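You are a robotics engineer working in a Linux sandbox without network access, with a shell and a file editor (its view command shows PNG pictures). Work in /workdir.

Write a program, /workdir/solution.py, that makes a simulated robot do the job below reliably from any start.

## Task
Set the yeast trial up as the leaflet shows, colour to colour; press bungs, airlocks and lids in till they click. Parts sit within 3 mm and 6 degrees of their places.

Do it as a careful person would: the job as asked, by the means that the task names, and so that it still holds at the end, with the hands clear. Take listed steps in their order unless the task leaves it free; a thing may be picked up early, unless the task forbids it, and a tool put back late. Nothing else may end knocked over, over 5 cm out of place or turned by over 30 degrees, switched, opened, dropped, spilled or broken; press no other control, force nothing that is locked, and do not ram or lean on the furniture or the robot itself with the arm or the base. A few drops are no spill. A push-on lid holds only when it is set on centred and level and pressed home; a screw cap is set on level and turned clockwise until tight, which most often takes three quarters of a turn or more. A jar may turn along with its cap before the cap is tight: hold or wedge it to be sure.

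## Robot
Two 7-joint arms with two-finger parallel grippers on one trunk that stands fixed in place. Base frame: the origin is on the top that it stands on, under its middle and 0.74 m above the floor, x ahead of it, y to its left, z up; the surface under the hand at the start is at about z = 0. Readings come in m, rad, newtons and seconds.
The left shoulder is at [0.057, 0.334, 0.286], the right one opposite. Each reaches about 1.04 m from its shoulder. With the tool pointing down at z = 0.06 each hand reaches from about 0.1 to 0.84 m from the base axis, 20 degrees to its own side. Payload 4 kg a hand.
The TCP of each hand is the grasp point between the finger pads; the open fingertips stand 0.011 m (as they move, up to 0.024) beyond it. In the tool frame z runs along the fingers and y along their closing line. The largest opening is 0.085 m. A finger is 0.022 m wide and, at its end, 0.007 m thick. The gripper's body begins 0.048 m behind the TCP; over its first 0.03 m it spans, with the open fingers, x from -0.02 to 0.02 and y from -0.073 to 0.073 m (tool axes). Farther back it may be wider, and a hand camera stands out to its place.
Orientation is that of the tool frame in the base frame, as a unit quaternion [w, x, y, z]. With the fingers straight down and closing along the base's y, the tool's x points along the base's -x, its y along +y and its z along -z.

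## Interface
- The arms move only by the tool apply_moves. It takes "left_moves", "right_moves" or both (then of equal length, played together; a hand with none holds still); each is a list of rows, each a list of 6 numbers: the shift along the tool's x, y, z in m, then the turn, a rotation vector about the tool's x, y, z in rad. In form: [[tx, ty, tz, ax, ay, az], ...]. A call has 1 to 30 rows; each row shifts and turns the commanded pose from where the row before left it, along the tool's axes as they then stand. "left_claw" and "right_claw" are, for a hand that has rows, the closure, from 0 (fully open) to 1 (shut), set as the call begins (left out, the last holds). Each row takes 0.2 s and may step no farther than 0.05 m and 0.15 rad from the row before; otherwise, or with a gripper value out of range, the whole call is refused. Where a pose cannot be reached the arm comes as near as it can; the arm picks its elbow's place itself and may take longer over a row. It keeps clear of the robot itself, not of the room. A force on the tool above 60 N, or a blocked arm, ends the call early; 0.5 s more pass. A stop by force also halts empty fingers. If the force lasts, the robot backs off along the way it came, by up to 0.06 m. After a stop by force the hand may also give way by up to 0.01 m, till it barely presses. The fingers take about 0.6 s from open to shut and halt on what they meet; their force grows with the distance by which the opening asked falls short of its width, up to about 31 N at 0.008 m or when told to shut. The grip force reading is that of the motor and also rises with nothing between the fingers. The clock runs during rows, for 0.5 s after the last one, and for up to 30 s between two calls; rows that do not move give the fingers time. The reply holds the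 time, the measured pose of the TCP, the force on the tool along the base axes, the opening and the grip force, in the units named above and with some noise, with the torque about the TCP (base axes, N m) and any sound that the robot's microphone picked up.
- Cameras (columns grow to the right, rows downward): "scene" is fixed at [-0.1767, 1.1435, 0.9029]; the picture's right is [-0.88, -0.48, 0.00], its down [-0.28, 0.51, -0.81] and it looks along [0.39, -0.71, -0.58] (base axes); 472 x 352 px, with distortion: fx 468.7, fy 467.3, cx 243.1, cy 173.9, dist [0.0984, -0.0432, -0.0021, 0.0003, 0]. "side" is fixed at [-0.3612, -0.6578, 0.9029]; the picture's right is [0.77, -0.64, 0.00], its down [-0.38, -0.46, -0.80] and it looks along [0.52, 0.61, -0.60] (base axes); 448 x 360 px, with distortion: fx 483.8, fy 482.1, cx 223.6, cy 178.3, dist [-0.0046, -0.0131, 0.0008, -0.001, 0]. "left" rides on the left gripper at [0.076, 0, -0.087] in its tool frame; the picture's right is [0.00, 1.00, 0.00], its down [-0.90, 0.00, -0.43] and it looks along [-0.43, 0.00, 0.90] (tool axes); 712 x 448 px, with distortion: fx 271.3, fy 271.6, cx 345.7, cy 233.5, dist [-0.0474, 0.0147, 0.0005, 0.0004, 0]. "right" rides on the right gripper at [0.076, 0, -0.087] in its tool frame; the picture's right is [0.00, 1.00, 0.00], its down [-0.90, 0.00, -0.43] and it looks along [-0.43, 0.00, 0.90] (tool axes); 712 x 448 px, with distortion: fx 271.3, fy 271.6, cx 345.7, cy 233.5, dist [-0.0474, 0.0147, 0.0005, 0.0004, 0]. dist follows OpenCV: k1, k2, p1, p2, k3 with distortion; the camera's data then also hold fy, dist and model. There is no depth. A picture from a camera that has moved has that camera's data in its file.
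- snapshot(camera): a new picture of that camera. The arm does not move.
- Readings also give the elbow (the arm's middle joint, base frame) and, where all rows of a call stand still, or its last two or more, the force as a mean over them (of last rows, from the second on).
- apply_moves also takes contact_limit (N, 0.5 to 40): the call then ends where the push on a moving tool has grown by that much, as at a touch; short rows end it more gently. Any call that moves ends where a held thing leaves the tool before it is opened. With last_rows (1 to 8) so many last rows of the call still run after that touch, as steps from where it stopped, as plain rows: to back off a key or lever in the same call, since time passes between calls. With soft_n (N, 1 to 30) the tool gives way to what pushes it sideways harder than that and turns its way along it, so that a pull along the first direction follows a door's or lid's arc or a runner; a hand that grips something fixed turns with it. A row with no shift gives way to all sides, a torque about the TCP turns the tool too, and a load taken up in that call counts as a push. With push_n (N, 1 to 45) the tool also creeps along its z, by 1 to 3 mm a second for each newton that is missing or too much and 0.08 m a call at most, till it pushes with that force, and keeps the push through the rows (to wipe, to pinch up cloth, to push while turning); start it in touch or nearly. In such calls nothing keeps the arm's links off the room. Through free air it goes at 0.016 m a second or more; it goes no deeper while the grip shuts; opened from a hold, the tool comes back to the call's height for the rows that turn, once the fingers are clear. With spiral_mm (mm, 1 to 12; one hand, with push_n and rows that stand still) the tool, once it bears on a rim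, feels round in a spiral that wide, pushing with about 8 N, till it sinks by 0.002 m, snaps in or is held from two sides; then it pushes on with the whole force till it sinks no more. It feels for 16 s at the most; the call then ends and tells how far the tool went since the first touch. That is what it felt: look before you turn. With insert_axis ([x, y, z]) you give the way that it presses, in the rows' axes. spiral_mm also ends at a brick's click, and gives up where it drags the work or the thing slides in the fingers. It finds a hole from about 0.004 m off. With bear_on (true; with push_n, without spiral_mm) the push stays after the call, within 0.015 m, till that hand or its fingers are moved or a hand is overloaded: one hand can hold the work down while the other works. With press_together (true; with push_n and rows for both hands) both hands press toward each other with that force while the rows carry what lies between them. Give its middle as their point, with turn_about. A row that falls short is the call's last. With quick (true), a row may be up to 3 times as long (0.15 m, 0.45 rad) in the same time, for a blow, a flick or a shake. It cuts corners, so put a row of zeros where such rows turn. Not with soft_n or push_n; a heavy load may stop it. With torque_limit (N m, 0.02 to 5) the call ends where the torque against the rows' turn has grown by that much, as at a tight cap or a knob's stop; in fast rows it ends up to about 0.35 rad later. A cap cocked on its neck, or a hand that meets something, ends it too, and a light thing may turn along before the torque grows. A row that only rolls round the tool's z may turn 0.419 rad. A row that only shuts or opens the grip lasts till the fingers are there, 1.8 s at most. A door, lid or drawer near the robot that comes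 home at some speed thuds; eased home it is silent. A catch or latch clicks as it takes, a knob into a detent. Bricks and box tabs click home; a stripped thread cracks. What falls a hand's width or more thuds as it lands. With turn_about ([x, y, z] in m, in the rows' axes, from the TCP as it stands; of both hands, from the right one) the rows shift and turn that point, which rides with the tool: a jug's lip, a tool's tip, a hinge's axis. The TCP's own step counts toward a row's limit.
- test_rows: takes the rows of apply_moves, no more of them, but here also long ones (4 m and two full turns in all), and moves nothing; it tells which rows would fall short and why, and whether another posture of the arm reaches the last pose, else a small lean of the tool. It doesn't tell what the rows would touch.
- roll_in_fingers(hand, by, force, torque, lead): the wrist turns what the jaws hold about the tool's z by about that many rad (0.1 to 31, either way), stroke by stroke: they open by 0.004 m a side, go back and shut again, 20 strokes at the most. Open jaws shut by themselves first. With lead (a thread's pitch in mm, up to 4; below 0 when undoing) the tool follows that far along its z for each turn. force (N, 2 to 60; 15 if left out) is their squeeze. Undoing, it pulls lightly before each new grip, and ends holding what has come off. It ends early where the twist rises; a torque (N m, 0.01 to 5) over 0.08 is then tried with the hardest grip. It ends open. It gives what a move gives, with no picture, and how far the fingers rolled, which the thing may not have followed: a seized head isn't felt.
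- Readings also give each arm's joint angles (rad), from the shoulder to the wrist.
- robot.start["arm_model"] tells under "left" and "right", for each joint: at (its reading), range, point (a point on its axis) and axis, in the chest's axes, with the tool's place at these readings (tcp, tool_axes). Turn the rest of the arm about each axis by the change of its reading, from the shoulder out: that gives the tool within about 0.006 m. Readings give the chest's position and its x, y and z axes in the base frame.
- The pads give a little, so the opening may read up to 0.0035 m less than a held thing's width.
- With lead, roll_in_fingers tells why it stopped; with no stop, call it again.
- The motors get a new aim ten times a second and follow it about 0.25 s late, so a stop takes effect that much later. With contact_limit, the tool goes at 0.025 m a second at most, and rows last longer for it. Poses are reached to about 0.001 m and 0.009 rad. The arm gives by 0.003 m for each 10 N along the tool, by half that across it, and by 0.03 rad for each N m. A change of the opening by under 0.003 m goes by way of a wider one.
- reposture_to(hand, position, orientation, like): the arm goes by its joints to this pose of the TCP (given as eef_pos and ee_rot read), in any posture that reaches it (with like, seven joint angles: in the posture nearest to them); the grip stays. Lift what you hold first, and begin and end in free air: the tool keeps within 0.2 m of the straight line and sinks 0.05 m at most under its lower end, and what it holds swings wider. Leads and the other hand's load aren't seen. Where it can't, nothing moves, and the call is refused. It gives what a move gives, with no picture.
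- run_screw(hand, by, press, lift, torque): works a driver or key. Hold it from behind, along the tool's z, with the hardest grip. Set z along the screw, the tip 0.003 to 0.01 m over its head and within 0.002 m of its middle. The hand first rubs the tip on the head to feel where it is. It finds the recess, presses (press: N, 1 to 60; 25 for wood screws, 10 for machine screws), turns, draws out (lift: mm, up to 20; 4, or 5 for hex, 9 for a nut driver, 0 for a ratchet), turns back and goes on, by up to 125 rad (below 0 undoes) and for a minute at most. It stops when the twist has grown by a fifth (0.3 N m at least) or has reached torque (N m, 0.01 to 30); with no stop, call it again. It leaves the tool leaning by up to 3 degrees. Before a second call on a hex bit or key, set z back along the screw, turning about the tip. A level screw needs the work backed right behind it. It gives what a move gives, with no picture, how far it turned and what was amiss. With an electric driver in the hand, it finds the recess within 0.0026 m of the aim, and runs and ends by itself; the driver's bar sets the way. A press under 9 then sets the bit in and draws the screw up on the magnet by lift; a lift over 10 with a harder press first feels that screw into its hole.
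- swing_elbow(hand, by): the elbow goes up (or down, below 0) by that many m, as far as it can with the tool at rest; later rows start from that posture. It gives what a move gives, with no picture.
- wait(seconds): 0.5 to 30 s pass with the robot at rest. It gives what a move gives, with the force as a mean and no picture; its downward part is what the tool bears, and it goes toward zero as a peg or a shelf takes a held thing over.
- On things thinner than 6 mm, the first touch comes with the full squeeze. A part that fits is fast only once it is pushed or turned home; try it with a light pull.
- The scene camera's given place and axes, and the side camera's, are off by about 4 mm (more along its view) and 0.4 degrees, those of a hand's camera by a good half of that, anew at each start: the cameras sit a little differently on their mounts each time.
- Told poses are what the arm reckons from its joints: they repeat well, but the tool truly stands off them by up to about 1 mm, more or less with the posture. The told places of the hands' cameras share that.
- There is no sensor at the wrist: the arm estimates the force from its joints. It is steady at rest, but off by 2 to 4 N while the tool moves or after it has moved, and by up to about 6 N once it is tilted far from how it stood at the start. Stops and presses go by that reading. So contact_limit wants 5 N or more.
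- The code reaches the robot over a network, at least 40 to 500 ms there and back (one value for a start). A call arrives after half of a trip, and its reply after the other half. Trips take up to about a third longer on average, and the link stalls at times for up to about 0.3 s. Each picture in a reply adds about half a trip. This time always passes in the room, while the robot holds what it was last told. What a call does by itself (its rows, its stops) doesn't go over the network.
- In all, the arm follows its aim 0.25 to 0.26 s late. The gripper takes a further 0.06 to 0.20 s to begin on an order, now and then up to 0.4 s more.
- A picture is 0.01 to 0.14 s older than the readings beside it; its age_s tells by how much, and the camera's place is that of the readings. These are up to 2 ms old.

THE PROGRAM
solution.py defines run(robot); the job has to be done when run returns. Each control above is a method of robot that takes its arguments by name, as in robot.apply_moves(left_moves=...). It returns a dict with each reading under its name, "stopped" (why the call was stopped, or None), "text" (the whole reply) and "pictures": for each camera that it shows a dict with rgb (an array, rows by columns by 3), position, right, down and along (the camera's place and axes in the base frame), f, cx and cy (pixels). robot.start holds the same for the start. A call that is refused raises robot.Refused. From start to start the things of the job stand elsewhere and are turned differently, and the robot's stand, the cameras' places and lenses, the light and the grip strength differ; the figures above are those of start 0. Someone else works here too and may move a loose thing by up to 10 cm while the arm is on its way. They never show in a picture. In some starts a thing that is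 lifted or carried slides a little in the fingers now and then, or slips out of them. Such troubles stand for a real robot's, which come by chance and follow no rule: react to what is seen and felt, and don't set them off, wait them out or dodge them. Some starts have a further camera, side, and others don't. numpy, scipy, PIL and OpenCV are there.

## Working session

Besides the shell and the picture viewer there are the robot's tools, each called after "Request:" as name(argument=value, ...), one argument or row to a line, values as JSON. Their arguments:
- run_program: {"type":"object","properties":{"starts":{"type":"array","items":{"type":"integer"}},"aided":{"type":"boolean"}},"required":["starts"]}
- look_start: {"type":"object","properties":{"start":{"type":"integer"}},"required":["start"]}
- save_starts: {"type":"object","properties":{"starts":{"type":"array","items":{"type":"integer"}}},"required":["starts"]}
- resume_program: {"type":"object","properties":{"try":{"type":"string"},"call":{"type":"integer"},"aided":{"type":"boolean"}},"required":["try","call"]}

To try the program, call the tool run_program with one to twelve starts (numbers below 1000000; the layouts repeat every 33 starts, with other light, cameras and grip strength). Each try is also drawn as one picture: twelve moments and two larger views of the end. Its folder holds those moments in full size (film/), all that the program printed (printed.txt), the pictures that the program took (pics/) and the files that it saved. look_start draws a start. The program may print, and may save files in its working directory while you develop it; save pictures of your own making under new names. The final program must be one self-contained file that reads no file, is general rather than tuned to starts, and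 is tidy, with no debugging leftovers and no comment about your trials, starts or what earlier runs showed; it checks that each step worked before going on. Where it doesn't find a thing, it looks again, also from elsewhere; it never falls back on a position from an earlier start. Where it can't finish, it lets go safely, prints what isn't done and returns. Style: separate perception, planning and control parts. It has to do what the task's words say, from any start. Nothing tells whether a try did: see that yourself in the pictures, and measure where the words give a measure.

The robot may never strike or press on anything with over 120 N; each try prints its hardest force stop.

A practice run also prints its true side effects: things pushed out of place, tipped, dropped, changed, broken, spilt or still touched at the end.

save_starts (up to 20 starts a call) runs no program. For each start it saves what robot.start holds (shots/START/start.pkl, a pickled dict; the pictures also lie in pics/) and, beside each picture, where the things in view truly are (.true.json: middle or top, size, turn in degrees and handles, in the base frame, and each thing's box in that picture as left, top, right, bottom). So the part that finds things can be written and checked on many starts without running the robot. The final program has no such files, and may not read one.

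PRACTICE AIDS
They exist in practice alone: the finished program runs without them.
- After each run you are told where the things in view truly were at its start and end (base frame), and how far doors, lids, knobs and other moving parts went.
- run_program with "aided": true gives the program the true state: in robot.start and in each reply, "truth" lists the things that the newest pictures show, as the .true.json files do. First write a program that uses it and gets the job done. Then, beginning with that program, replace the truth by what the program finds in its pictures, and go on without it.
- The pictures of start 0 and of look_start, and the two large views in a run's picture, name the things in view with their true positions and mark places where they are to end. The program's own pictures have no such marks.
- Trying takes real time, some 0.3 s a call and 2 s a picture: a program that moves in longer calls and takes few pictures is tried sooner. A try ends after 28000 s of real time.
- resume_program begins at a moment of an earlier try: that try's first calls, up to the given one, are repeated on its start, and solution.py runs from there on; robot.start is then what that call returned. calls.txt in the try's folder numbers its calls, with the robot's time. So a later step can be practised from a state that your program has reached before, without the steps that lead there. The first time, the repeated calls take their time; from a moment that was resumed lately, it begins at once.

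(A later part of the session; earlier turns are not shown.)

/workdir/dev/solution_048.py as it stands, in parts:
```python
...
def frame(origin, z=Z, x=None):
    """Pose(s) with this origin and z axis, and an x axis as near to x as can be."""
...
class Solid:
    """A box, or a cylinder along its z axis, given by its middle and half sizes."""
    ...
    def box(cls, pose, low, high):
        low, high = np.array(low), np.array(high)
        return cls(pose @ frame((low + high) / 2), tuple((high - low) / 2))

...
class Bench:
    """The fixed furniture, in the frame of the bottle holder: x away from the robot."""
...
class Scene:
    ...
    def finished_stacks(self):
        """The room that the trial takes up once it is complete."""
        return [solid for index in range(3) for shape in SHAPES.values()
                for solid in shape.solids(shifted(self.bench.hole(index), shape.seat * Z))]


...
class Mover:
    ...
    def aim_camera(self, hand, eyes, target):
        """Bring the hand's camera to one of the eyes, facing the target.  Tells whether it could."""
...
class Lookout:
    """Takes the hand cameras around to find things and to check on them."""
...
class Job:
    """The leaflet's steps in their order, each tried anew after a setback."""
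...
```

```bash
cd /workdir && wc -l src/*; grep -n "def \|^class " solution.py | head -250
```

```text
   152 src/a2_model.py
    61 src/a3_scene.py
   199 src/a_geometry.py
   206 src/b1_pictures.py
   403 src/b2_finding.py
   155 src/b3_eyes.py
   128 src/c1_kinematics.py
   511 src/c2_planner.py
   244 src/d2_hands.py
   207 src/d_control.py
   286 src/e_job.py
  2552 total
26:def other_hand(hand):
30:def norm(v):
34:def unit(v):
39:def dot(a, b):
43:def heading(angle):
47:def frame(origin, z=Z, x=None):
60:def invert(pose):
64:def transform(pose, points):
68:def shifted(pose, by):
75:def backed(pose, distance):
80:def turned(pose, by, about):
89:def spins(count):
94:def rotation_matrix(vector):
100:def rotation_vector(r):
106:def separation(a, b):
112:def angle_between(a, b):
116:def motion(old, new, point):
123:def line(a, b, step, turn=0.14):
136:class Solid:
143:    def box(cls, pose, low, high):
148:    def rod(cls, a, b, radius):
152:    def hull(self):
163:    def distance(self, points):
170:    def hides(self, eye, points):
185:def clearance(centres, radii, solids, enough=0.03):
209:class Shape:
213:    def __init__(self, profile, blocks, seat, depth):
224:    def solids(self, pose):
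228:    def spheres(self, pose):
260:class Part:
268:    def shape(self):
272:    def axis(self):
276:    def middle(self):
280:    def top(self):
284:    def lies(self):
288:    def leans(self):
292:    def solids(self):
296:class Bench:
304:    def __init__(self, pose):
322:    def solids(self):
325:    def hole(self, index):
329:    def height(self, points):
333:    def off_board(self, points):
347:def fingertip_reach(opening):
352:class Scene:
361:    def __init__(self):
368:    def solids(self, but=()):
374:    def doubt(self, parts):
378:    def loose(self, kind=None):
381:    def missing(self, kind):
386:    def fitted(self, kind, colour):
389:    def carrier(self, kind, colour):
393:    def mouth(self, kind, colour):
399:    def seat(self, kind, colour):
403:    def stack(self, point):
407:    def finished_stacks(self):
421:def ramp(value, low, high):
425:def chroma(rgb):
431:def gripper_solids(tool, opening):
441:class View:
444:    def __init__(self, picture, camera, occluders=()):
458:    def eye(self):
461:    def project(self, points):
467:    def sees(self, points, solids=()):
473:    def pixels(self, picture, points):
478:    def paint(self, mask, points, value):
485:    def area(self, shown, hidden):
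494:    def classify(self, wood):
506:    def slopes(self):
512:    def outline_strength(self, outline, pose):
525:    def edges_near(self, points, outward, channels, reach):
546:def align(pose, outline, views, about, spread, reaches=(8, 3), expected=None):
583:def covariance(shift, turn, axes=np.eye(3)):
591:def pad_outline(tool, view):
607:def find_mount(pictures):
619:def part_outline(kind, colour, solids=()):
634:    def outline(pose, view):
680:def holes_outline(solids=()):
686:    def outline(pose, view):
695:class Evidence:
698:    def __init__(self, views, shown, hidden):
702:    def explain(self, solids):
707:    def samples(self, points):
717:    def mean_looks(self, points):
724:    def visible(self, kind, pose):
729:    def match(self, kind, poses):
751:def surface_samples(kind):
770:def grid(low, high, step):
775:def wood_chroma(views):
782:def find_bench(views):
806:def resting_poses(kind, bench, points, yaws=None):
827:def flipped(kind, pose):
835:def looks_closed(part, end, view):
837:    def colours(points):
840:    def shade(points):
855:class Fitter:
858:    def __init__(self, views, bench, known):
864:    def add(self, part):
868:    def match(self, kind, colour, pose):
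874:    def confirms(self, part):
881:    def _rest(self, kind, pose):
889:    def settle(self, kind, colour, pose, reaches=(6, 3)):
898:        def fit(start, rise, lean, reaches):
902:        def fit_at_rest(start, reaches):
915:    def right_way_round(self, part):
932:    def _may_lean(self, kind, pose):
942:class Search(Fitter):
948:    def __init__(self, views, bench, known, around=None, radius=1.0):
956:    def _guesses(self, kind):
969:    def _poses(self, kind, rows):
974:    def _match(self, kind, rows):
986:    def _climb(self, kind, row, channel):
993:    def find(self, kind, colours, least_support):
1022:def read_holder(views, bench, solids):
1036:class Eyes:
1042:    def __init__(self, body, arms, scene):
1046:    def shot(self, hand):
1057:    def calibrate(self, hand, shots):
1063:    def view(self, hand, shot=None):
1070:    def discover(self, views, around=None, radius=1.0):
1077:    def vanished(self, view, but=()):
1089:    def refit(self, part, view):
1104:    def orient(self, part, views):
1110:    def in_hand(self, part, view, expected):
1121:        def slide(pose):
1124:        def fit(start, freedom, reaches):
1138:    def refit_stack(self, part, views):
1154:    def off_centre(self, bell, views):
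1160:        def fit(part, start):
1168:    def refit_holder(self, views):
1182:def finger_spheres(opening):
1204:class Arm:
1209:    def __init__(self, start, hand):
1223:    def forward(self, q):
1237:    def solve(self, q, goals, rounds=6, any_roll=False):
1261:    def posture(self, goals):
1265:    def follow(self, q, poses):
1275:    def alike(self, a, b):
1280:    def room(self, q):
1284:    def link_centres(self, points):
1290:    def column(self, margin=0.0):
1293:    def solids(self, q):
1306:class Holds:
1327:def side_grips(kind):
1342:def holds_for(kind):
1375:class Transfer:
1388:    def goal(self):
1392:class Planner:
1399:    def __init__(self, arms, scene):
1406:    def surroundings(self, hand, but=(), other_joints=None):
1414:    def arm_gap(self, hand, q, solids):
1418:    def hand_gap(self, hand, poses, spheres, solids, enough=0.03):
1422:    def gap(self, hand, q, spheres, solids):
1430:    def parking(self, hand):
1435:    def joint_line(self, hand, start, end, step):
1441:    def swings_clear(self, hand, start, end, spheres, solids):
1454:    def route(self, hand, start, goal, spheres, solids):
1474:    def _shortest_chain(self, hand, start, stops, spheres, solids):
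1488:        def clear(a, b):
1509:    def viewpoint(self, hand, start, eyes, target, spheres, solids):
1521:    def step_aside(self, hand, tool, spheres, solids):
1534:    def failures_at(self, hand, tools):
1543:    def access(self, hand, part, pose, wanted=True, final=False, but=(), span=None):
1564:        def require(margins, comfort=1e-9):
1570:        def margin(poses, fingers):
1597:    def takes(self, part, pose, but=(), span=None):
1609:    def carry(self, part, takes, goal, final):
1622:    def free_spots(self, part):
1641:    def room_for(self, part, pose):
1646:    def ways_to_rest(self, kind, spot):
1663:    def put_down(self, part, takes, onward=lambda pose: 0, good_enough=3):
1680:    def unload(self, hand, part, held, width):
1687:    def into_the_open(self, part):
1705:    def next_transfer(self, part, seat):
1717:        def onward(pose):
1726:    def freest(self, hands, tools, opening, part):
1740:    def pinch(self, part, opening):
1750:    def fingertip_on(self, hand, part, point, along, opening):
1761:    def take_cost(self, part, pose, but=()):
1764:    def may_roll_away(self, part):
1770:    def gets_shut_in(self, part):
1781:    def blocker(self, part):
1790:    def finger_gap(self, hand, tool, width, stack):
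1794:    def widest_opening(self, hand, part, tool, width, stack=()):
1806:    def way_out(self, hand, part, pose, tool, width):
1821:class Setback(Exception):
1824:    def __init__(self, reason, lost=()):
1829:class Body:
1834:    def __init__(self, robot):
1840:    def pose(self, hand):
1846:    def joints(self, hand):
1849:    def opening(self, hand):
1852:    def squeeze(self, hand):
1855:    def lag(self, hand):
1859:    def heard(self, sound):
1862:    def picture(self, hand):
1865:    def _take(self, reply):
1871:    def track(self, hand, poses, opening=None, touch=None):
1891:    def move(self, hand, goal, step=0.04, opening=None, touch=None):
1894:    def shift(self, hand, by, step=0.04, touch=None):
1897:    def correct(self, hand, goal, step=0.02, touch=None):
1901:    def relax(self, hand):
1905:    def grip(self, hand, opening):
1909:    def reposture(self, hand, pose, q):
1919:class Mover:
1922:    def __init__(self, body, planner):
1927:    def spheres(self, hand, opening=None):
1937:    def surroundings(self, hand, but=()):
1941:    def engage(self, hand):
1947:    def park(self, hand):
1951:    def travel(self, hand, goal, opening=None):
1959:        def require(arrived):
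1981:    def swing(self, hand, pose, posture, halvings=3):
1991:    def steady(self, hand, goal):
2004:    def withdraw(self, hand):
2013:    def aim_camera(self, hand, eyes, target):
2023:class Hands:
2032:    def __init__(self, mover, eyes):
2036:    def _go(self, hand, goal, step=0.03, touch=None):
2041:    def _check_grip(self, hand, doubt=False):
2051:    def take(self, part, transfer):
2081:    def _look_in_hand(self, hand):
2093:    def _tool_for(self, hand, goal, planned):
2097:    def _let_go(self, hand, stack=()):
2109:    def set_down(self, part, transfer):
2129:    def fit(self, part, transfer, colour):
2161:    def _find_mouth(self, part, colour, views):
2170:    def _insert(self, hand, part, home):
2174:        def height():
2178:        def lower(to, step, touch=None):
2197:    def _press(self, hand, kind, clicks):
2206:    def press_again(self, part):
2226:    def slide(self, hand, bell, by):
2247:    def recover(self, hand):
2272:class Stuck(Exception):
2276:class Lookout:
2290:    def __init__(self, mover, eyes):
2293:    def shots_from(self, hand, sights, detours=DETOURS):
2304:    def views_of(self, target, offsets, hand=None, detours=DETOURS):
2310:    def views_around(self, point, height=0.36, turn=0.0):
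2314:    def survey(self):
2339:    def lacking(self):
2342:    def search_near(self, point):
2349:    def find_lost(self):
2355:    def finds_elsewhere(self, part):
2366:    def search_table(self, views):
2374:    def look_at_ends(self, part):
2378:    def sees_fitted(self, hand, part):
2385:    def off_centre(self, hand, bell):
2394:class Job:
```

```bash
cd /workdir && sed -n 196,420p solution.py
```

```text
            gaps[near] = np.minimum(gaps[near], solid.distance(points[near]) - radii[near])
    return gaps.reshape(centres.shape[:-1]).min(axis=-1)


# =============================================================================
# The parts and the workplace
# =============================================================================

COLOURS = ("red", "yellow", "blue")
STEPS = ("bottle", "bung", "airlock", "bell", "lid")
CARRIERS = {"bung": "bottle", "airlock": "bung", "bell": "airlock", "lid": "airlock"}


class Shape:
    """A body of revolution.  The profile runs from the foot to the top as (height, radius,
    surface of the next stretch) in mm; a surface is "tint", "label", "clear" or "hole"."""

    def __init__(self, profile, blocks, seat, depth):
        self.heights, self.radii = np.array([row[:2] for row in profile], float).T / 1000
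        self.surfaces = np.array([row[2] for row in profile[:-1]])
        self.length, self.radius = self.heights[-1], self.radii.max()
        self.long = bool(self.length > 0.05)
        self.blocks = np.array(blocks) / 1000    # cylinders around it: from, to, radius
        self.thickest = max(self.blocks, key=lambda block: block[2])
        self.seat = seat / 1000                  # its foot over the bottle's, once it is home
        self.depth = depth / 1000                # how far it goes into what carries it
        self.normals = unit(np.stack([np.diff(self.heights), -np.diff(self.radii)], axis=1))

    def solids(self, pose):
        return [Solid.rod(*transform(pose, np.outer([low, high], Z)), radius)
                for low, high, radius in self.blocks]

    def spheres(self, pose):
        """Spheres that fill it, and points on its rims as spheres of no size."""
        ring, rows = heading(np.arange(12) * np.pi / 6), []
        for low, high, radius in self.blocks:
            rows += [(*(radius * way + height * Z), 0) for way in ring for height in (low, high)]
            if high - low > 2 * radius:
                heights = np.linspace(low + radius, high - radius, 2 + int((high - low - 2 * radius) / (0.7 * radius)))
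                rows += [(0, 0, height, radius) for height in heights]
        rows = np.array(rows)
        return np.hstack([transform(pose, rows[:, :3]), rows[:, 3:]])


SHAPES = {
    "bottle": Shape([(0, 0, "juice"), (0, 27, "juice"), (4, 28, "juice"), (40, 28.3, "label"),
                     (74.5, 28.3, "juice"), (86, 28, "clear"), (95.5, 25.3, "clear"), (103.5, 21, "clear"),
                     (114, 16.2, "clear"), (135, 16.2, "clear"), (135, 0, "")],
                    blocks=[(0, 94, 28), (94, 108, 25), (108, 135, 16.5)], seat=0, depth=30),
    "bung": Shape([(0, 0, "tint"), (0, 10.2, "tint"), (30, 13.5, "tint"), (30, 4.3, "hole"),
                   (30, 0, "")],
                  blocks=[(0, 30, 13.5)], seat=119, depth=16),
    "airlock": Shape([(0, 0, "tint"), (0, 3.7, "tint"), (20, 3.7, "tint"), (20, 7.4, "tint"),
                      (24.5, 7.4, "tint"), (31, 15.87, "tint"), (37, 15.87, "clear"), (88, 15.87, "clear"),
                      (88, 0, "")],
                     blocks=[(0, 20, 4), (20, 27, 10), (27, 88, 16)], seat=129, depth=20),
    "bell": Shape([(0, 0, "clear"), (0, 9.8, "clear"), (36, 9.8, "clear"), (36, 0, "")],
                  blocks=[(0, 36, 10)], seat=166, depth=22),
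    "lid": Shape([(0, 0, "tint"), (0, 18.8, "tint"), (13, 18.8, "tint"), (13, 0, "")],
                 blocks=[(0, 13, 19)], seat=207, depth=10),
}


@dataclass(eq=False)
class Part:
    kind: str
    colour: str
    pose: np.ndarray
    placed: str = None                           # the colour of the stack that it is fitted into
    views: list = field(default_factory=list)    # pictures that show it where it now is

    @property
    def shape(self):
        return SHAPES[self.kind]

    @property
    def axis(self):
        return self.pose[:3, 2]

    @property
    def middle(self):
        return self.pose[:3, 3] + self.axis * self.shape.length / 2

    @property
    def top(self):
        return self.pose[:3, 3] + self.axis * self.shape.length

    @property
    def lies(self):
        return abs(self.axis[2]) < 0.6

    @property
    def leans(self):
        """Whether it neither stands nor lies level."""
        return 0.16 < abs(self.axis[2]) < 0.99

    def solids(self):
        return self.shape.solids(self.pose)


class Bench:
    """The fixed furniture, in the frame of the bottle holder: x away from the robot."""

    BOARD_TOP, HOLE_FLOOR, HOLDER_TOP = 0.012, 0.020, 0.050
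    HOLE_PITCH, HOLE_RADIUS = 0.092, 0.0295
    BOARD = (-0.225, -0.43, -0.05), (0.105, 0.43, BOARD_TOP)
    TABLE = (-0.47, -0.6, -0.05), (0.33, 0.6, 0.0)

    def __init__(self, pose):
        self.pose = pose
        self.ground = Solid.box(pose, (-1, -1.5, -0.2), (0.4, 1.5, 0.0))
        self.board = Solid.box(pose, *self.BOARD)
        self.table = Solid.box(pose, *self.TABLE)
        self.holder = Solid.box(pose, (-0.046, -0.145, 0), (0.046, 0.145, self.HOLDER_TOP))
        self.sockets = [Solid.box(pose, (0.027, y - 0.013, 0), (0.053, y + 0.013, 0.035))
                        for y in (-0.2, -0.28, -0.36)]
        leaflet = pose @ frame([0.122, 0, 0.1], [0.193, 0, 0.265], X)
        self.stand = [Solid.box(pose, (0.121, -0.237, 0.087), (0.33, 0.237, 0.104)),
                      Solid.box(pose, (0.132, 0.217, 0), (0.33, 0.233, 0.09)),
                      Solid.box(pose, (0.132, -0.233, 0), (0.33, -0.217, 0.09)),
                      Solid.box(leaflet, (-0.006, -0.237, 0.005), (0.025, 0.237, 0.345))]
        self.room = [Solid.box(pose, (0.32, -1.5, 0), (0.6, 1.5, 1.5)),         # wall
                     Solid.box(pose, (0.11, -1.5, 0.65), (0.6, -0.11, 1.5)),    # shelves on it
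                     Solid.box(pose, (-0.5, -1.5, 0), (0.6, -0.605, 0.2))]      # next worktop
        self.furniture = [self.holder, *self.sockets, *self.stand]

    def solids(self):
        return [self.ground, self.board, *self.furniture, *self.room]

    def hole(self, index):
        """Pose of a bottle that stands in a hole; they count from the left."""
        return self.pose @ frame([0, (1 - index) * self.HOLE_PITCH, self.HOLE_FLOOR])

    def height(self, points):
        """Height of the table, or the board on it, under these points."""
        return np.where(self.board.distance(points * [1, 1, 0]) < 0, self.BOARD_TOP, 0.0)

    def off_board(self, points):
        """How far these points are outside the board's edge, and the way away from it."""
        gap, ahead, left = (self.board.distance(points * [1, 1, 0] + 1e-4 * way) for way in (0 * Z, X, Y))
        return gap, unit(np.stack([ahead - gap, left - gap, 0 * gap], axis=-1))


CAMERA_POST = [Solid.rod([0, 0, 0], [0, 0, 0.055], 0.054),
               Solid.box(np.eye(4), (-0.115, -0.03, 0.05), (0.058, 0.03, 0.12)),
               Solid.rod([-0.01, 0, 0.12], [-0.2, 0, 0.75], 0.03)]

FULL_OPENING = 0.085
CAMERA_MOUNT = frame([0.0757, 0, -0.0875], [-0.4303, 0, 0.9027], Y)


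def fingertip_reach(opening):
    """How far the fingertips stand beyond the TCP; the fingers close on an arc."""
    return np.sqrt(0.05715 ** 2 - (opening / 2 - 0.0051) ** 2) - 0.0322


class Scene:
    """What is known of the workplace."""

    # Until the bench is found: a layer of parts, and a leaflet and shelves all along the wall.
    UNSEEN = [Solid.box(np.eye(4), (0.08, -1, -0.1), (1, 1, 0.16)),
              Solid.box(np.eye(4), (0.46, -1.5, 0.65), (1, 0.1, 1.5)),
              Solid.box(frame([0.44, 0, 0.1], [0.193, 0, 0.265], X), (0, -1, 0), (0.3, 1, 0.35)),
              Solid.box(np.eye(4), (0.66, -1.5, 0), (1, 1.5, 1.5))]

    def __init__(self):
        self.bench = None
        self.order = COLOURS    # of the holes, from the left
        self.parts = []
        self.doubted = []       # parts that may not be where they were seen, till they are found again
        self.ghosts = []        # solids to be kept clear of that are no known part

    def solids(self, but=()):
        if self.bench is None:
            return list(self.UNSEEN)
        parts = [part for part in self.parts + self.doubted if part not in but]
        return self.bench.solids() + self.ghosts + [solid for part in parts for solid in part.solids()]

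    def doubt(self, parts):
        self.doubted += [part for part in self.parts if part in parts]
        self.parts = [part for part in self.parts if part not in parts]

    def loose(self, kind=None):
        return [part for part in self.parts if not part.placed and kind in (None, part.kind)]

    def missing(self, kind):
        """The colours of the parts of this kind whose place isn't known; bells have none."""
        known = [part.colour for part in self.parts if part.kind == kind]
        return [None] * (3 - len(known)) if kind == "bell" else [colour for colour in COLOURS if colour not in known]

    def fitted(self, kind, colour):
        return next((part for part in self.parts if (part.kind, part.placed) == (kind, colour)), None)

    def carrier(self, kind, colour):
        """The part that this one is fitted into; None for a bottle."""
        return self.fitted(CARRIERS.get(kind), colour)

    def mouth(self, kind, colour):
        """The middle of the opening that takes this part."""
        if kind == "bottle":
            return self.bench.hole(self.order.index(colour))[:3, 3] + SHAPES[kind].depth * Z
        return self.carrier(kind, colour).top

    def seat(self, kind, colour):
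        """Where this part is when the hand lets go of it."""
        return frame(self.mouth(kind, colour) - SHAPES[kind].depth * Z)

    def stack(self, point):
        """The fitted parts under a point."""
        return [part for part in self.parts if part.placed and norm((part.middle - point)[:2]) < 0.03]

    def finished_stacks(self):
        """The room that the trial takes up once it is complete."""
        return [solid for index in range(3) for shape in SHAPES.values()
                for solid in shape.solids(shifted(self.bench.hole(index), shape.seat * Z))]


# =============================================================================
# Perception
# =============================================================================

PALE, ANY = 3, -1    # after the three colours: the channel for clear plastic, and for none
OPPONENTS = np.array([[0.33, 0.33, 0.33], [1.2, 0, -1.2], [0.9, -1.8, 0.9]], np.float32).T
```

```bash
cd /workdir && sed -n 2023,2552p solution.py
```

```text
class Hands:
    """The skills: taking a part, fitting it and setting it down, each under the hand's camera."""

    # For each kind that clicks: how far the arm may give way under the press, and its steps.
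    PRESSES = {"bung": (0.008, 0.002), "airlock": (0.005, 0.0008), "lid": (0.013, 0.0015)}
    # Aims to try, along the fingers and across them, when a part comes down on the rim.
    OFFSETS = np.array([(0, 0), (0, 0), (1.3, 0), (-1.3, 0), (0, 1.2), (0, -1.2)]) / 1000
    EMPTY = 0.0035    # the fingers shut farther than this on nothing only

    def __init__(self, mover, eyes):
        self.mover, self.eyes = mover, eyes
        self.body, self.planner, self.scene = mover.body, mover.planner, eyes.scene

    def _go(self, hand, goal, step=0.03, touch=None):
        if not self.body.move(hand, goal, step, touch=touch):
            self._check_grip(hand)
            raise Setback("the hand was stopped")

    def _check_grip(self, hand, doubt=False):
        """Make sure that the part is still held; if the grip has gone slack, shut it anew."""
        if hand in self.mover.loads:
            if doubt or self.body.squeeze(hand) < 3:
                self.body.grip(hand, 0)
            if self.body.opening(hand) < self.EMPTY:
                raise Setback("the part has slipped out")

    # ---- taking

    def take(self, part, transfer):
        hand, body, middle = transfer.hand, self.body, part.shape.length / 2 * Z
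        opening = self.planner.widest_opening(hand, part, transfer.take, transfer.span)
        planned, tool = part.pose, transfer.take
        self.mover.engage(hand)
        self.mover.travel(hand, backed(tool, Planner.HOVER), opening)
        for back in (0.035, 0.012):
            view = self.eyes.view(hand)
            gone = self.eyes.vanished(view, [part]) + ([] if self.eyes.refit(part, view) else [part])
            if gone:
                raise Setback("a part has been moved", gone)
            tool = motion(planned, part.pose, middle) @ transfer.take
            if separation(tool, transfer.take)[0] > 0.008 or angle_between(planned[:3, 2], part.axis) > 0.2:
                raise Setback("the part lies otherwise than was planned for")
            self._go(hand, backed(tool, back), 0.02 if back > 0.02 else 0.008, None if back > 0.02 else 10)
        if not body.correct(hand, tool, 0.004, touch=10):
            raise Setback("the fingers met something", [part])
        width = body.grip(hand, 0)
        if not transfer.width - 0.006 < width < transfer.span + 0.004:
            body.grip(hand, opening)
            raise Setback("the fingers missed the part", [part])
        held = invert(body.pose(hand)) @ tool @ transfer.held
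        held[1] = transfer.held[1]    # the pads centre the part
        held = frame(held[:3, 3], held[:3, 2])
        self.mover.loads[hand] = part, held
        if not body.track(hand, self.planner.way_out(hand, part, body.pose(hand) @ held, body.aim[hand], width)):
            self._check_grip(hand)
            raise Setback("the part won't lift")
        self._look_in_hand(hand)

    def _look_in_hand(self, hand):
        """Check that the part is still held and measure how.  Gives the view."""
        self._check_grip(hand)
        part, held = self.mover.loads[hand]
        view = self.eyes.view(hand)
        held, rating = self.eyes.in_hand(part, view, held)
        self._check_grip(hand, doubt=rating < 0.3)
        self.mover.loads[hand] = part, held
        part.pose = view.tool @ held
        view.occluders += part.solids()
        return view

    def _tool_for(self, hand, goal, planned):
        """The tool pose near the planned one that brings the held part to the goal."""
        return motion(planned @ self.mover.loads[hand][1], goal, np.zeros(3)) @ planned

    def _let_go(self, hand, stack=()):
        """Open the fingers and draw them off the part."""
        body = self.body
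        part, held = self.mover.loads.pop(hand)
        part.pose, part.views = body.pose(hand) @ held, []
        opening = self.planner.widest_opening(hand, part, body.pose(hand), body.opening(hand) + 0.001, stack)
        body.grip(hand, opening)
        if not body.track(hand, [backed(body.aim[hand], back) for back in (0.01, 0.025, 0.05, 0.075)]):
            raise Setback("the hand was stopped as it drew back")

    # ---- setting down

    def set_down(self, part, transfer):
        hand, body = transfer.hand, self.body
        tool = self._tool_for(hand, transfer.goal, transfer.leave)
        self.mover.travel(hand, self.planner.way_out(hand, part, transfer.goal, tool, transfer.width)[-1])
        gone = self.eyes.vanished(self._look_in_hand(hand), [part])
        if gone:
            raise Setback("a part has been moved", gone)
        tool = self._tool_for(hand, transfer.goal, transfer.leave)
        way = self.planner.way_out(hand, part, transfer.goal, tool, transfer.width)
        if not body.track(hand, way[::-1]):
            raise Setback("the hand was stopped")
        body.correct(hand, shifted(tool, -0.0005 * Z), 0.0015, touch=6)
        self._check_grip(hand)
        self._let_go(hand)
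        part.pose = transfer.rest
        if not self.eyes.refit(part, self.eyes.view(hand)):
            raise Setback("the part didn't stay where it was put", [part])

    # ---- fitting

    def fit(self, part, transfer, colour):
        hand, body, scene = transfer.hand, self.body, self.scene
        shape = part.shape
        above = shifted(self._tool_for(hand, scene.seat(part.kind, colour), transfer.leave), (shape.depth + 0.035) * Z)
        self.mover.travel(hand, above)
        views = [self._look_in_hand(hand)]
        aside = self.planner.step_aside(hand, above, self.mover.spheres(hand), self.mover.surroundings(hand))
        if aside is not None:
            self._go(hand, aside)
            views.append(self._look_in_hand(hand))
        for miss in self.OFFSETS:
            mouth = self._find_mouth(part, colour, views)
            seat = frame(mouth - shape.depth * Z)
            self._go(hand, shifted(self._tool_for(hand, seat, transfer.leave), (shape.depth + 0.018) * Z))
            views = views[:2] + [self._look_in_hand(hand)]
            mouth = self._find_mouth(part, colour, views)
            across = unit(transfer.leave[:3, 1] * [1, 1, 0])
            seat = frame(mouth - shape.depth * Z + miss[0] * np.cross(across, Z) + miss[1] * across)
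            home = self._tool_for(hand, seat, transfer.leave)
            if self.planner.finger_gap(hand, home, transfer.width, scene.stack(mouth)) < 0.0003:
                raise Setback(f"the {part.kind} has slid too far into the fingers")
            if self._insert(hand, part, home):
                break
            self._go(hand, shifted(self._tool_for(hand, seat, transfer.leave), (shape.depth + 0.035) * Z), 0.01)
            views = [self._look_in_hand(hand)]
        else:
            if part.kind == "lid":    # then it is most likely upside down
                self.mover.loads[hand] = part, flipped(part.kind, self.mover.loads[hand][1])
            raise Setback(f"the {part.kind} won't go in")
        self._let_go(hand, scene.stack(mouth))
        part.pose, part.placed = frame(mouth * [1, 1, 0] + (Bench.HOLE_FLOOR + shape.seat) * Z), colour

    def _find_mouth(self, part, colour, views):
        scene = self.scene
        if part.kind == "bottle":
            holder = self.eyes.refit_holder(views)
            return transform(holder @ invert(scene.bench.pose), scene.mouth(part.kind, colour)[None])[0]
        carrier = scene.carrier(part.kind, colour)
        self.eyes.refit_stack(carrier, views)
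        return carrier.top

    def _insert(self, hand, part, home):
        """Lower the held part till the tool is at home, and press.  Tells whether it went in."""
        body, depth = self.body, part.shape.depth

        def height():
            self._check_grip(hand)
            return body.pose(hand)[2, 3] - home[2, 3]

        def lower(to, step, touch=None):
            body.shift(hand, (to - height()) * Z, step, touch)
            return height() < to + 0.0025
        self._go(hand, shifted(home, (depth + 0.004) * Z), 0.006)
        self._check_grip(hand)
        self.mover.steady(hand, shifted(home, (depth + 0.004) * Z))
        clicks = body.heard("snap")
        went_in = lower(depth - 0.0045, 0.002) and lower(0.003 * (part.kind != "bell"), 0.003, 9)
        if went_in and part.kind == "bottle":
            body.shift(hand, -0.006 * Z, 0.001, touch=6)
        if went_in and part.kind == "bell":    # it drops the rest of the way, and stays where it lands
            self.mover.steady(hand, home)
        if part.kind in self.PRESSES and height() < 0.007:
            if part.kind == "airlock":    # a hard grip would lever the bung out of the bottle
                body.grip(hand, body.opening(hand) - 0.0032)
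            went_in = self._press(hand, part.kind, clicks)
        body.relax(hand)
        return went_in

    def _press(self, hand, kind, clicks):
        """Push down, step by step, till one more click is heard.  Tells whether it was."""
        body, (limit, step) = self.body, self.PRESSES[kind]
        for _ in range(int((limit + 0.007) / step)):
            if body.heard("snap") > clicks or body.lag(hand) > limit:
                break
            body.shift(hand, -step * Z)
        return body.heard("snap") > clicks

    def press_again(self, part):
        """Pinch a fitted part and press it.  Tells whether it clicked."""
        body, clicks, opening = self.body, self.body.heard("snap"), 2 * part.shape.radius + 0.022
        pinch = self.planner.pinch(part, opening)
        if pinch is None:
            raise Setback(f"found no way to get at the {part.kind}")
        hand, tool = pinch
        self.mover.engage(hand)
        self.mover.travel(hand, backed(tool, Planner.HOVER), opening)
        planned = part.pose
        self.eyes.refit_stack(part, [self.eyes.view(hand)])
        tool = shifted(tool, (part.pose - planned)[:3, 3] * [1, 1, 0])
        self._go(hand, tool, 0.015)
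        body.grip(hand, 2 * part.shape.radius - 0.004)
        clicked = self._press(hand, part.kind, clicks)
        body.relax(hand)
        body.grip(hand, opening)
        self._go(hand, backed(body.aim[hand], 0.075), 0.02)
        return clicked

    def slide(self, hand, bell, by):
        """Reach into the airlock with one finger, bear on the bell and slide it."""
        body, opening, way = self.body, 0.028, unit(by)
        point = self.scene.mouth(bell.kind, bell.placed) * [1, 1, 0] + bell.top * Z - 0.0015 * way
        tool = self.planner.fingertip_on(hand, bell, point, way, opening)
        if tool is None:
            raise Setback("found no way to get at the bell")
        self.mover.travel(hand, backed(tool, 0.06), opening)
        self._go(hand, backed(tool, 0.02), 0.015)
        body.correct(hand, backed(tool, 0.02))
        if body.shift(hand, -0.018 * Z, 0.003, touch=8):
            unloaded = body.lag(hand)
            for _ in range(9):
                if body.lag(hand) < unloaded + 0.0026:
                    body.shift(hand, -0.001 * Z)
            body.shift(hand, min(norm(by) + 0.0005, 0.004) * way, 0.0003)
        if not body.track(hand, [backed(body.aim[hand], back) for back in (0.002, 0.004, 0.008, 0.02, 0.04, 0.065)]):
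            raise Setback("the hand was stopped as it drew back")

    # ---- after a setback

    def recover(self, hand):
        """Draw the hand back and set down what it holds."""
        body, loads = self.body, self.mover.loads
        for _ in range(3):
            try:
                self.mover.withdraw(hand)
                if hand not in loads or body.opening(hand) < self.EMPTY:
                    break
                transfer = self.planner.unload(hand, *loads[hand], body.opening(hand))
                if transfer:
                    return self.set_down(loads[hand][0], transfer)
            except Setback as setback:
                self.scene.doubt(setback.lost)
        if hand in loads:
            part, held = loads.pop(hand)
            part.pose = body.pose(hand) @ held
            self.scene.doubt([part])
            body.grip(hand, max(0.05, body.opening(hand) + 0.012))


# =============================================================================
# The job
# =============================================================================


class Stuck(Exception):
    """A step can't be done."""


class Lookout:
    """Takes the hand cameras around to find things and to check on them."""

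    # For the first look over the table: x and y of each eye, and the x that it looks at.
    SURVEY = {"right": [(0.28, -0.55, 0.24), (0.44, -0.46, 0.50), (0.26, -0.28, 0.2), (0.42, -0.2, 0.44),
                        (0.24, -0.05, 0.2), (0.40, 0.04, 0.40)],
              "left": [(0.28, 0.62, 0.26), (0.46, 0.56, 0.53), (0.28, 0.38, 0.22), (0.44, 0.30, 0.48),
                       (0.24, 0.15, 0.2)]}
    SURVEY_HEIGHT = 0.41
    # Where an eye may be instead, if the hand can't get there.
    DETOURS = np.array([(0, 0, 0), (0, 0, 0.05), (0.05, 0, 0.03), (-0.05, 0, 0.03), (-0.1, 0, 0.08)])
    # Eyes for checking on a fitted part, from its top.
    OVERHEAD, SLANTING = [(-0.02, 0, 0.17), (-0.04, 0, 0.14)], [(-0.1, 0.06, 0.15), (-0.1, -0.06, 0.15)]

    def __init__(self, mover, eyes):
        self.mover, self.eyes, self.scene = mover, eyes, eyes.scene

    def shots_from(self, hand, sights, detours=DETOURS):
        """Take a picture for each (eye, target) that the hand can get to."""
        shots = []
        for eye, target in sights:
            try:
                if self.mover.aim_camera(hand, eye + detours, np.array(target)):
                    shots.append(self.eyes.shot(hand))
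            except Setback:
                continue
        return shots

    def views_of(self, target, offsets, hand=None, detours=DETOURS):
        """Views of a point from the eyes that are this far off it."""
        hand = hand or ("left" if target[1] > 0 else "right")
        shots = self.shots_from(hand, [(target + offset, target) for offset in offsets], detours)
        return [self.eyes.view(hand, shot) for shot in shots]

    def views_around(self, point, height=0.36, turn=0.0):
        """Views of the table around a point, from three sides."""
        return self.views_of(point * [1, 1, 0], 0.11 * heading(np.array([1.2, np.pi, -1.2]) + turn) + height * Z)

    def survey(self):
        """Find the holder, the order of its labels, and all the parts."""
        scene, views = self.scene, []
        for hand, stations in self.SURVEY.items():
            shots = self.shots_from(hand, [((x, y, self.SURVEY_HEIGHT), (aim, y, 0)) for x, y, aim in stations])
            if not shots:
                raise Stuck(f"the {hand} hand can't get a view of the table")
            self.eyes.calibrate(hand, shots)
            views += [self.eyes.view(hand, shot) for shot in shots]
        scene.bench = find_bench(views)
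        for y in (0.0, 0.25, -0.25):
            if scene.bench is None:
                views += self.views_around(np.array([0.38, y, 0]), 0.4)
                scene.bench = find_bench(views)
        if scene.bench is None:
            raise Stuck("the bottle holder isn't to be seen")
        eye, front = transform(scene.bench.pose, np.array([[-0.2, 0.06, 0.33], [-0.07, 0, 0]]))
        scene.ghosts = [Solid.box(scene.bench.pose, (-0.3, -0.6, 0), (0.3, 0.6, 0.16))]
        views += self.views_of(front, [eye - front], "left")
        scene.ghosts = []
        self.eyes.discover(views)
        scene.order = read_holder(views, scene.bench, [solid for part in scene.parts for solid in part.solids()])
        if self.lacking():
            self.search_table(views)

    def lacking(self):
        return any(self.scene.missing(kind) for kind in STEPS)

    def search_near(self, point):
        """Look for the missing parts around a point, and then all over the table."""
        views = self.views_around(point)
        self.eyes.discover(views, point, 0.25)
        if self.lacking():
            self.search_table(views)

    def find_lost(self):
        """Look anew for the parts whose place is in doubt."""
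        lost, self.scene.doubted = self.scene.doubted, []
        if lost:
            self.search_near(lost[0].middle)

    def finds_elsewhere(self, part):
        """Whether a part is to be found away from its known place.  If not, that place stands."""
        scene = self.scene
        scene.doubt([part])
        self.search_near(part.middle)
        scene.doubted.remove(part)
        found = part.colour not in scene.missing(part.kind)
        if not found:
            scene.parts.append(part)
        return found

    def search_table(self, views):
        spots = np.array([(x, y, 0) for y in (0.45, 0.15, -0.15, -0.45) for x in (0.07, -0.17)])
        for k, spot in enumerate(transform(self.scene.bench.pose, spots)):
            nearest = sorted(views, key=lambda view: norm(view.eye - spot))[:3]
            self.eyes.discover(self.views_around(spot, 0.38, 0.5 * k) + nearest, spot, 0.45)
            if not self.lacking():
                break

    def look_at_ends(self, part):
        """See which way round a lying part is."""
        self.eyes.orient(part, self.views_of(part.middle, [sign * 0.15 * part.axis + 0.17 * Z for sign in (1, -1)]))

    def sees_fitted(self, hand, part):
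        """Whether a part shows at its seat, from where the hand is or else from elsewhere."""
        if part.kind != "bell" and self.eyes.refit_stack(part, [self.eyes.view(hand)]) > 0.3:
            return True
        return any(self.eyes.refit_stack(part, self.views_of(part.top, [offset], side, self.DETOURS[:1])) > 0.27
                   for side in (hand, other_hand(hand)) for offset in self.OVERHEAD + self.SLANTING)

    def off_centre(self, hand, bell):
        """By how much a fitted bell stands off its airlock's middle, or None if that can't be seen."""
        for eye in self.OVERHEAD:
            offset = self.eyes.off_centre(bell, self.views_of(bell.top, [eye], hand, self.DETOURS[:1]))
            if offset is not None:
                return offset
        return None


class Job:
    """The leaflet's steps in their order, each tried anew after a setback."""

    TRIES, SLIDES = 9, 5

    def __init__(self, robot):
        self.body, self.scene = Body(robot), Scene()
        arms = {hand: Arm(robot.start, hand) for hand in HANDS}
        self.eyes = Eyes(self.body, arms, self.scene)
        self.planner = Planner(arms, self.scene)
        self.mover = Mover(self.body, self.planner)
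        self.hands = Hands(self.mover, self.eyes)
        self.lookout = Lookout(self.mover, self.eyes)
        self.off_centre = {}    # for each stack, how far its bell stands off the middle

    def work(self):
        self.lookout.survey()
        self.clear_the_way()
        for kind in STEPS:
            for colour in self.order_for(kind):
                self.fit(kind, colour)

    def order_for(self, kind):
        """The middle stack first, while there is most room; so, too, a bottle that lies."""
        lying = [part.colour for part in self.scene.loose(kind) if kind == "bottle" and part.lies]
        return sorted((self.scene.order[index] for index in (1, 0, 2)), key=lambda colour: colour not in lying)

    def clear_the_way(self):
        """Move into the open first the parts that may roll out of reach, and then those
        that would be hard to get at once the bottles stand."""
        tried, risks = [], (self.planner.may_roll_away, self.planner.gets_shut_in)
        for _ in range(self.TRIES):
            parts = [part for part in self.scene.loose() if tried.count((part.kind, part.colour)) < 3]
            parts.sort(key=lambda part: part.shape.long)
            part = next((part for at_risk in risks for part in parts if at_risk(part)), None)
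            if part is None:
                break
            tried.append((part.kind, part.colour))
            self.make_way(part)

    def make_way(self, part):
        """Move things so that the part can be got at.  If there is no way, it may have been seen wrong."""
        if not self.move_aside(part):
            self.scene.doubt([part])
            self.lookout.find_lost()

    def move_aside(self, part, depth=2):
        """Bring a part into the open, or else what blocks it.  Tells whether a way was found."""
        transfer = self.planner.into_the_open(part)
        if transfer:
            self.attempt(part, transfer)
            return True
        blocker = self.planner.blocker(part)
        return bool(depth and blocker) and self.move_aside(blocker, depth - 1)

    def loose_part(self, kind, colour):
        """The part for this stack; of the bells, the nearest."""
        for searched in (False, True):
            parts = [part for part in self.scene.loose(kind) if part.colour in (colour, None)]
            if parts:
                return min(parts, key=lambda part: norm(part.middle - self.scene.mouth(kind, colour)))
            if not searched:
                self.lookout.search_table([])
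        raise Stuck(f"the {kind} for the {colour} bottle isn't to be found")

    def fit(self, kind, colour):
        self.planner.failures = []
        for tried in range(self.TRIES):
            if self.scene.fitted(kind, colour):
                break
            if tried == self.TRIES // 2:    # what was taken for the part may be something else
                self.lookout.finds_elsewhere(self.loose_part(kind, colour))
            part = self.loose_part(kind, colour)
            if kind in ("bell", "lid") and part.lies:
                self.lookout.look_at_ends(part)
            transfer = self.planner.next_transfer(part, self.scene.seat(kind, colour))
            if transfer:
                self.attempt(part, transfer, colour)
                self.mend(colour)
            else:
                self.make_way(part)
        if not self.scene.fitted(kind, colour):
            raise Stuck(f"the {kind} for the {colour} bottle won't go in")

    def attempt(self, part, transfer, colour=None):
        """Carry out a transfer.  After a setback, free the hand and look again."""
        try:
            self.hands.take(part, transfer)
            if not transfer.final:
                return self.hands.set_down(part, transfer)
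            self.hands.fit(part, transfer, colour)
            if not self.lookout.sees_fitted(transfer.hand, part) and self.lookout.finds_elsewhere(part):
                raise Setback(f"the {part.kind} hasn't stayed at its seat")
            if part.kind == "bell":
                self.centre(transfer.hand, part)
        except Setback as setback:
            self.note(setback)
            self.planner.failures.append(transfer)
            self.scene.doubt(setback.lost)
            self.hands.recover(transfer.hand)
            self.lookout.find_lost()

    def centre(self, hand, bell):
        """A bell drops the last of its way.  If it has landed to one side, slide it to the middle."""
        for slides in range(self.SLIDES + 1):
            offset = self.lookout.off_centre(hand, bell)
            if offset is None:
                break
            self.off_centre[bell.placed] = norm(offset)
            if norm(offset) < 0.0023 or slides == self.SLIDES:
                break
            print(f"The {bell.placed} bell stands {1000 * norm(offset):.1f} mm off the middle.")
            self.hands.slide(hand, bell, -offset)

    def open_joints(self):
        """How many of the fitted parts have popped loose and not clicked in again."""
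        clicked = sum(bool(part.placed) and part.kind in Hands.PRESSES for part in self.scene.parts)
        return clicked + self.body.heard("pop") - self.body.heard("snap")

    def mend(self, colour):
        """Press home what has popped loose, from the bottom up; first in the stack last worked on."""
        for kind, stack in itertools.product(2 * list(Hands.PRESSES), (colour, *COLOURS)):
            part = self.scene.fitted(kind, stack)
            if part and self.open_joints() > 0:
                try:
                    self.hands.press_again(part)
                except Setback as setback:
                    self.note(setback)
                    for hand in set(HANDS) - self.mover.parked:
                        self.hands.recover(hand)
        if self.open_joints() > 0:
            raise Stuck("a joint has come loose and won't click in again")

    def note(self, setback):
        print(f"Trying again: {setback}.")

    def finish(self):
        """Let go of what is held, get the hands clear, and tell what is left undone."""
        for hand in sorted(HANDS, key=lambda hand: hand in self.mover.parked):
            try:
                self.hands.recover(hand)
                if hand not in self.mover.parked:
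                    self.mover.park(hand)
            except (Setback, self.body.robot.Refused) as reason:
                print(f"The {hand} hand stays where it is: {reason}.")
        undone = [f"{colour} {kind}" for kind in STEPS for colour in COLOURS if not self.scene.fitted(kind, colour)]
        undone += [f"centring the {colour} bell" for colour, offset in self.off_centre.items() if offset > 0.003]
        if self.open_joints() > 0:
            undone.append("pressing home a joint that has popped loose")
        print("Not done: " + ", ".join(undone) if undone else "The trial is set up.")


def run(robot):
    job = Job(robot)
    try:
        job.work()
    except (Stuck, Setback, robot.Refused, ArithmeticError, LookupError, ValueError, cv2.error) as reason:
        print(f"Giving up: {reason}.")
    job.finish()
```

```bash
cd /workdir && tail -12 runs/048_start229/calls.txt | cut -c1-200; cat dev/wrap.py | head -80; cat dev/build.sh; sed -n 1829,1918p solution.py
```

```text
540 799.8 s apply_moves
541 800.6 s apply_moves
542 801.4 s apply_moves
543 802.2 s apply_moves
544 803.0 s apply_moves
545 803.7 s apply_moves
546 804.5 s apply_moves
547 805.3 s apply_moves
548 806.5 s apply_moves
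549 807.9 s apply_moves
550 807.9 s snapshot
551 812.6 s apply_moves
# development wrapper: runs the sources with logging
import sys,os
os.environ['OPENBLAS_NUM_THREADS']='1'
sys.path.insert(0,'/workdir/dev')
from common import text,time,pickle,kind_of,colour_of,true_axes
import linecache,traceback
_t=text(); linecache.cache['<src>']=(len(_t),None,_t.splitlines(True),'<src>'); exec(compile(_t,'<src>','exec'))
cv2.setNumThreads(1)
exec(open('/workdir/dev/hooks.py').read())
#!/bin/bash
cd /workdir/dev && python3 -c "
from common import text
t=text(); compile(t,'solution.py','exec'); open('/workdir/solution.py','w').write(t)" && wc -l /workdir/solution.py && awk 'length>120' /workdir/solution.py
class Body:
    """The robot's controls in terms of poses in the base frame."""

    MAX_ROWS = 30

    def __init__(self, robot):
        self.robot = robot
        self.readings = robot.start
        self.aim = {hand: self.pose(hand) for hand in HANDS}
        self.sounds = []

    def pose(self, hand):
        w, *vector = self.readings[hand + "_ee_rot"]
        pose = frame(self.readings[hand + "_eef_pos"])
        pose[:3, :3] = rotation_matrix(2 * np.arctan2(norm(vector), w) * unit(vector))
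        return pose

    def joints(self, hand):
        return np.array(self.readings[hand + "_joint angles"])

    def opening(self, hand):
        return self.readings[hand + "_gripper_width"]

    def squeeze(self, hand):
        return self.readings[hand + "_gripper_force"]

    def lag(self, hand):
        """How far the hand is held up over where it was sent; the arm acts as a spring."""
        return self.pose(hand)[2, 3] - self.aim[hand][2, 3]

    def heard(self, sound):
        return self.sounds.count(sound)

    def picture(self, hand):
        return self.robot.snapshot(camera=hand)["pictures"][hand]

    def _take(self, reply):
        self.readings = reply
        for text in reply["text"].splitlines():
            if text.startswith("heard:"):
                self.sounds += [word.strip() for word in text[len("heard:"):].split(",")]

    def track(self, hand, poses, opening=None, touch=None):
        """Run through the poses, one row each.  Tells whether the last one was reached."""
        options = {}
        if opening is not None:
            options[hand + "_claw"] = float(np.clip(1 - opening / FULL_OPENING, 0, 1))
        if touch is not None:
            options["contact_limit"] = touch
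        poses = np.concatenate([line(a, b, 0.048, 0.146) for a, b in zip([self.aim[hand], *poses], poses)])
        for first in range(0, len(poses), self.MAX_ROWS):
            part = np.array([self.aim[hand], *poses[first:first + self.MAX_ROWS]])
            steps = invert(part[:-1]) @ part[1:]
            rows = np.hstack([steps[:, :3, 3], rotation_vector(steps[:, :3, :3])])
            self._take(self.robot.apply_moves(**{hand + "_moves": rows.tolist()}, **options))
            distance, angle = separation(self.pose(hand), part[-1])
            if self.readings["stopped"] or distance > 0.012 or angle > 0.06:
                self.aim[hand] = self.pose(hand)
                return False
            self.aim[hand] = part[-1]
        return True

    def move(self, hand, goal, step=0.04, opening=None, touch=None):
        return self.track(hand, line(self.aim[hand], goal, step), opening, touch)

    def shift(self, hand, by, step=0.04, touch=None):
        return self.move(hand, shifted(self.aim[hand], by), step, touch=touch)

    def correct(self, hand, goal, step=0.02, touch=None):
        """Move by what separates the measured pose from the goal, which cancels sag."""
        return self.move(hand, goal @ invert(self.pose(hand)) @ self.aim[hand], step, touch=touch)

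    def relax(self, hand):
        if self.lag(hand) > 0.0025:
            self.shift(hand, self.lag(hand) * Z)

    def grip(self, hand, opening):
        self.track(hand, [self.aim[hand]], opening)
        return self.opening(hand)

    def reposture(self, hand, pose, q):
        turn = cv2.Rodrigues(pose[:3, :3])[0].ravel()
        quaternion = np.append(np.cos(norm(turn) / 2), np.sin(norm(turn) / 2) * unit(turn))
        self._take(self.robot.reposture_to(hand=hand, position=pose[:3, 3].tolist(),
                                           orientation=quaternion.tolist(), like=q.tolist()))
        arrived = not self.readings["stopped"] and separation(self.pose(hand), pose)[0] < 0.01
        self.aim[hand] = pose if arrived else self.pose(hand)
        return arrived
```

```bash
cd /workdir && cat > solution.py <<'EOF'
import json
exec(open('/workdir/dev/solution_048.py').read())
def run(robot):
    job = Job(robot)
    sc = job.scene
    sc.bench = Bench(frame([0.4, 0.08, 0]))
    sc.ghosts = sc.finished_stacks() + [Solid.box(np.eye(4), (0.1, -0.6, 0), (0.5, 0.7, 0.05))]
    def show():
        r = robot.snapshot(camera=hand)
        for t in r.get("truth", []):
            if any(k in t["name"] for k in ("holder", "bottle", "board")):
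                print(json.dumps(t))
        print('--')
    hand = "right"
    for eye, target in (((0.2, 0.08, 0.25), (0.4, 0.08, 0.05)), ((0.25, -0.1, 0.25), (0.4, 0.08, 0.05)), ((0.27, 0.13, 0.16), (0.4, 0.13, 0.05))):
        try:
            ok = job.mover.aim_camera(hand, np.array(eye) + Lookout.DETOURS, np.array(target))
            print(ok)
            show()
        except Setback as s:
            print(s)
EOF
```

```text
(no output)
```

Request:
resume_program(
  try="048_start229",
  call=551,
  aided=true,
)

```text
start 229: the program ran to its end; ended at 828 s after 8 calls; force stops 0; side effects: none; picture: runs/050_start229/film.png
truly, at the start (base frame, m): red-labelled trial bottle middle [0.535, 0.401, 0.068], turned 10.0 degrees; airlock bell middle [0.178, -0.067, 0.03], turned -152.0 degrees; yellow-labelled trial bottle middle [0.397, 0.431, 0.08], turned -121.0 degrees; airlock bell middle [0.151, 0.056, 0.01], turned 90.0 degrees; blue-labelled trial bottle middle [0.439, 0.334, 0.08], turned -172.0 degrees; airlock bell middle [0.32, -0.363, 0.018], turned 81.0 degrees; red bung middle [0.335, 0.507, 0.027], turned 114.0 degrees; red-footed airlock middle [0.537, -0.176, 0.044], turned -59.0 degrees; red airlock lid middle [0.307, -0.01, 0.019], turned 48.0 degrees; yellow bung middle [0.249, 0.329, 0.027], turned -130.0 degrees; yellow-footed airlock middle [0.492, 0.068, 0.028], turned -125.0 degrees; yellow airlock lid middle [0.334, -0.122, 0.019], turned -141.0 degrees; blue bung middle [0.258, 0.408, 0.027], turned 54.0 degrees; blue-footed airlock middle [0.397, -0.255, 0.028], turned 137.0 degrees; blue airlock lid middle [0.223, 0.102, 0.019], turned 11.0 degrees; bottle holder middle [0.4, 0.08, 0.031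], turned -90.0 degrees
truly, at the end (base frame, m): red-labelled trial bottle middle [0.397, 0.172, 0.088], turned -39.0 degrees; airlock bell middle [0.397, 0.082, 0.204], turned -108.0 degrees; yellow-labelled trial bottle middle [0.397, 0.081, 0.088], turned 178.0 degrees; airlock bell middle [0.397, 0.173, 0.204], turned 21.0 degrees; blue-labelled trial bottle middle [0.399, -0.011, 0.088], turned 143.0 degrees; airlock bell middle [0.398, -0.01, 0.204], turned -152.0 degrees; red bung middle [0.397, 0.172, 0.154], turned 54.0 degrees; red-footed airlock middle [0.397, 0.172, 0.193], turned -179.0 degrees; red airlock lid middle [0.397, 0.172, 0.234], turned 157.0 degrees; yellow bung middle [0.397, 0.081, 0.154], turned -146.0 degrees; yellow-footed airlock middle [0.397, 0.081, 0.193], turned 98.0 degrees; yellow airlock lid middle [0.397, 0.081, 0.234], turned -126.0 degrees; blue bung middle [0.399, -0.011, 0.154], turned 174.0 degrees; blue-footed airlock middle [0.399, -0.011, 0.193], turned 99.0 degrees; blue airlock lid middle [0.399, -0.011, 0.234], turned -18.0 degrees; bottle holder middle [0.398, 0.081, 0.031], turned -90.0 degrees
True
{"name": "red-labelled trial bottle", "centre": [0.397, 0.172, 0.088], "size": [0.056, 0.056, 0.135], "yaw": -39.0, "tilt": 0, "foot_top_z": [0.02, 0.155]}
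{"name": "yellow-labelled trial bottle", "centre": [0.397, 0.081, 0.088], "size": [0.056, 0.056, 0.135], "yaw": 178.0, "tilt": 0, "foot_top_z": [0.02, 0.155]}
{"name": "blue-labelled trial bottle", "centre": [0.399, -0.011, 0.088], "size": [0.056, 0.056, 0.135], "yaw": 143.0, "tilt": 0, "foot_top_z": [0.02, 0.155]}
{"name": "bottle holder", "centre": [0.398, 0.081, 0.031], "size": [0.29, 0.092, 0.038], "yaw": -90.0, "tilt": 0, "foot_top_z": [0.012, 0.05]}
--
True
{"name": "red-labelled trial bottle", "centre": [0.397, 0.172, 0.088], "size": [0.056, 0.056, 0.135], "yaw": -39.0, "tilt": 0, "foot_top_z": [0.02, 0.155]}
{"name": "yellow-labelled trial bottle", "centre": [0.397, 0.081, 0.088], "size": [0.056, 0.056, 0.135], "yaw": 178.0, "tilt": 0, "foot_top_z": [0.02, 0.155]}
{"name": "blue-labelled trial bottle", "centre": [0.399, -0.011, 0.088], "size": [0.056, 0.056, 0.135], "yaw": 143.0, "tilt": 0, "foot_top_z": [0.02, 0.155]}
{"name": "trial board", "centre": [0.34, 0.08, 0.016], "size": [0.86, 0.33, 0.032], "yaw": -90.0, "tilt": 0, "foot_top_z": [0.0, 0.032]}
--
True
{"name": "red-labelled trial bottle", "centre": [0.397, 0.172, 0.088], "size": [0.056, 0.056, 0.135], "yaw": -39.0, "tilt": 0, "foot_top_z": [0.02, 0.155]}
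{"name": "yellow-labelled trial bottle", "centre": [0.397, 0.081, 0.088], "size": [0.056, 0.056, 0.135], "yaw": 178.0, "tilt": 0, "foot_top_z": [0.02, 0.155]}
{"name": "blue-labelled trial bottle", "centre": [0.399, -0.011, 0.088], "size": [0.056, 0.056, 0.135], "yaw": 143.0, "tilt": 0, "foot_top_z": [0.02, 0.155]}
{"name": "bottle holder", "centre": [0.398, 0.081, 0.031], "size": [0.29, 0.092, 0.038], "yaw": -90.0, "tilt": 0, "foot_top_z": [0.012, 0.05]}
--
```

```bash
cd /workdir && cp dev/solution_048.py solution.py && ls runs | tail -3
```

```text
048_start232
048_start246
050_start229
```

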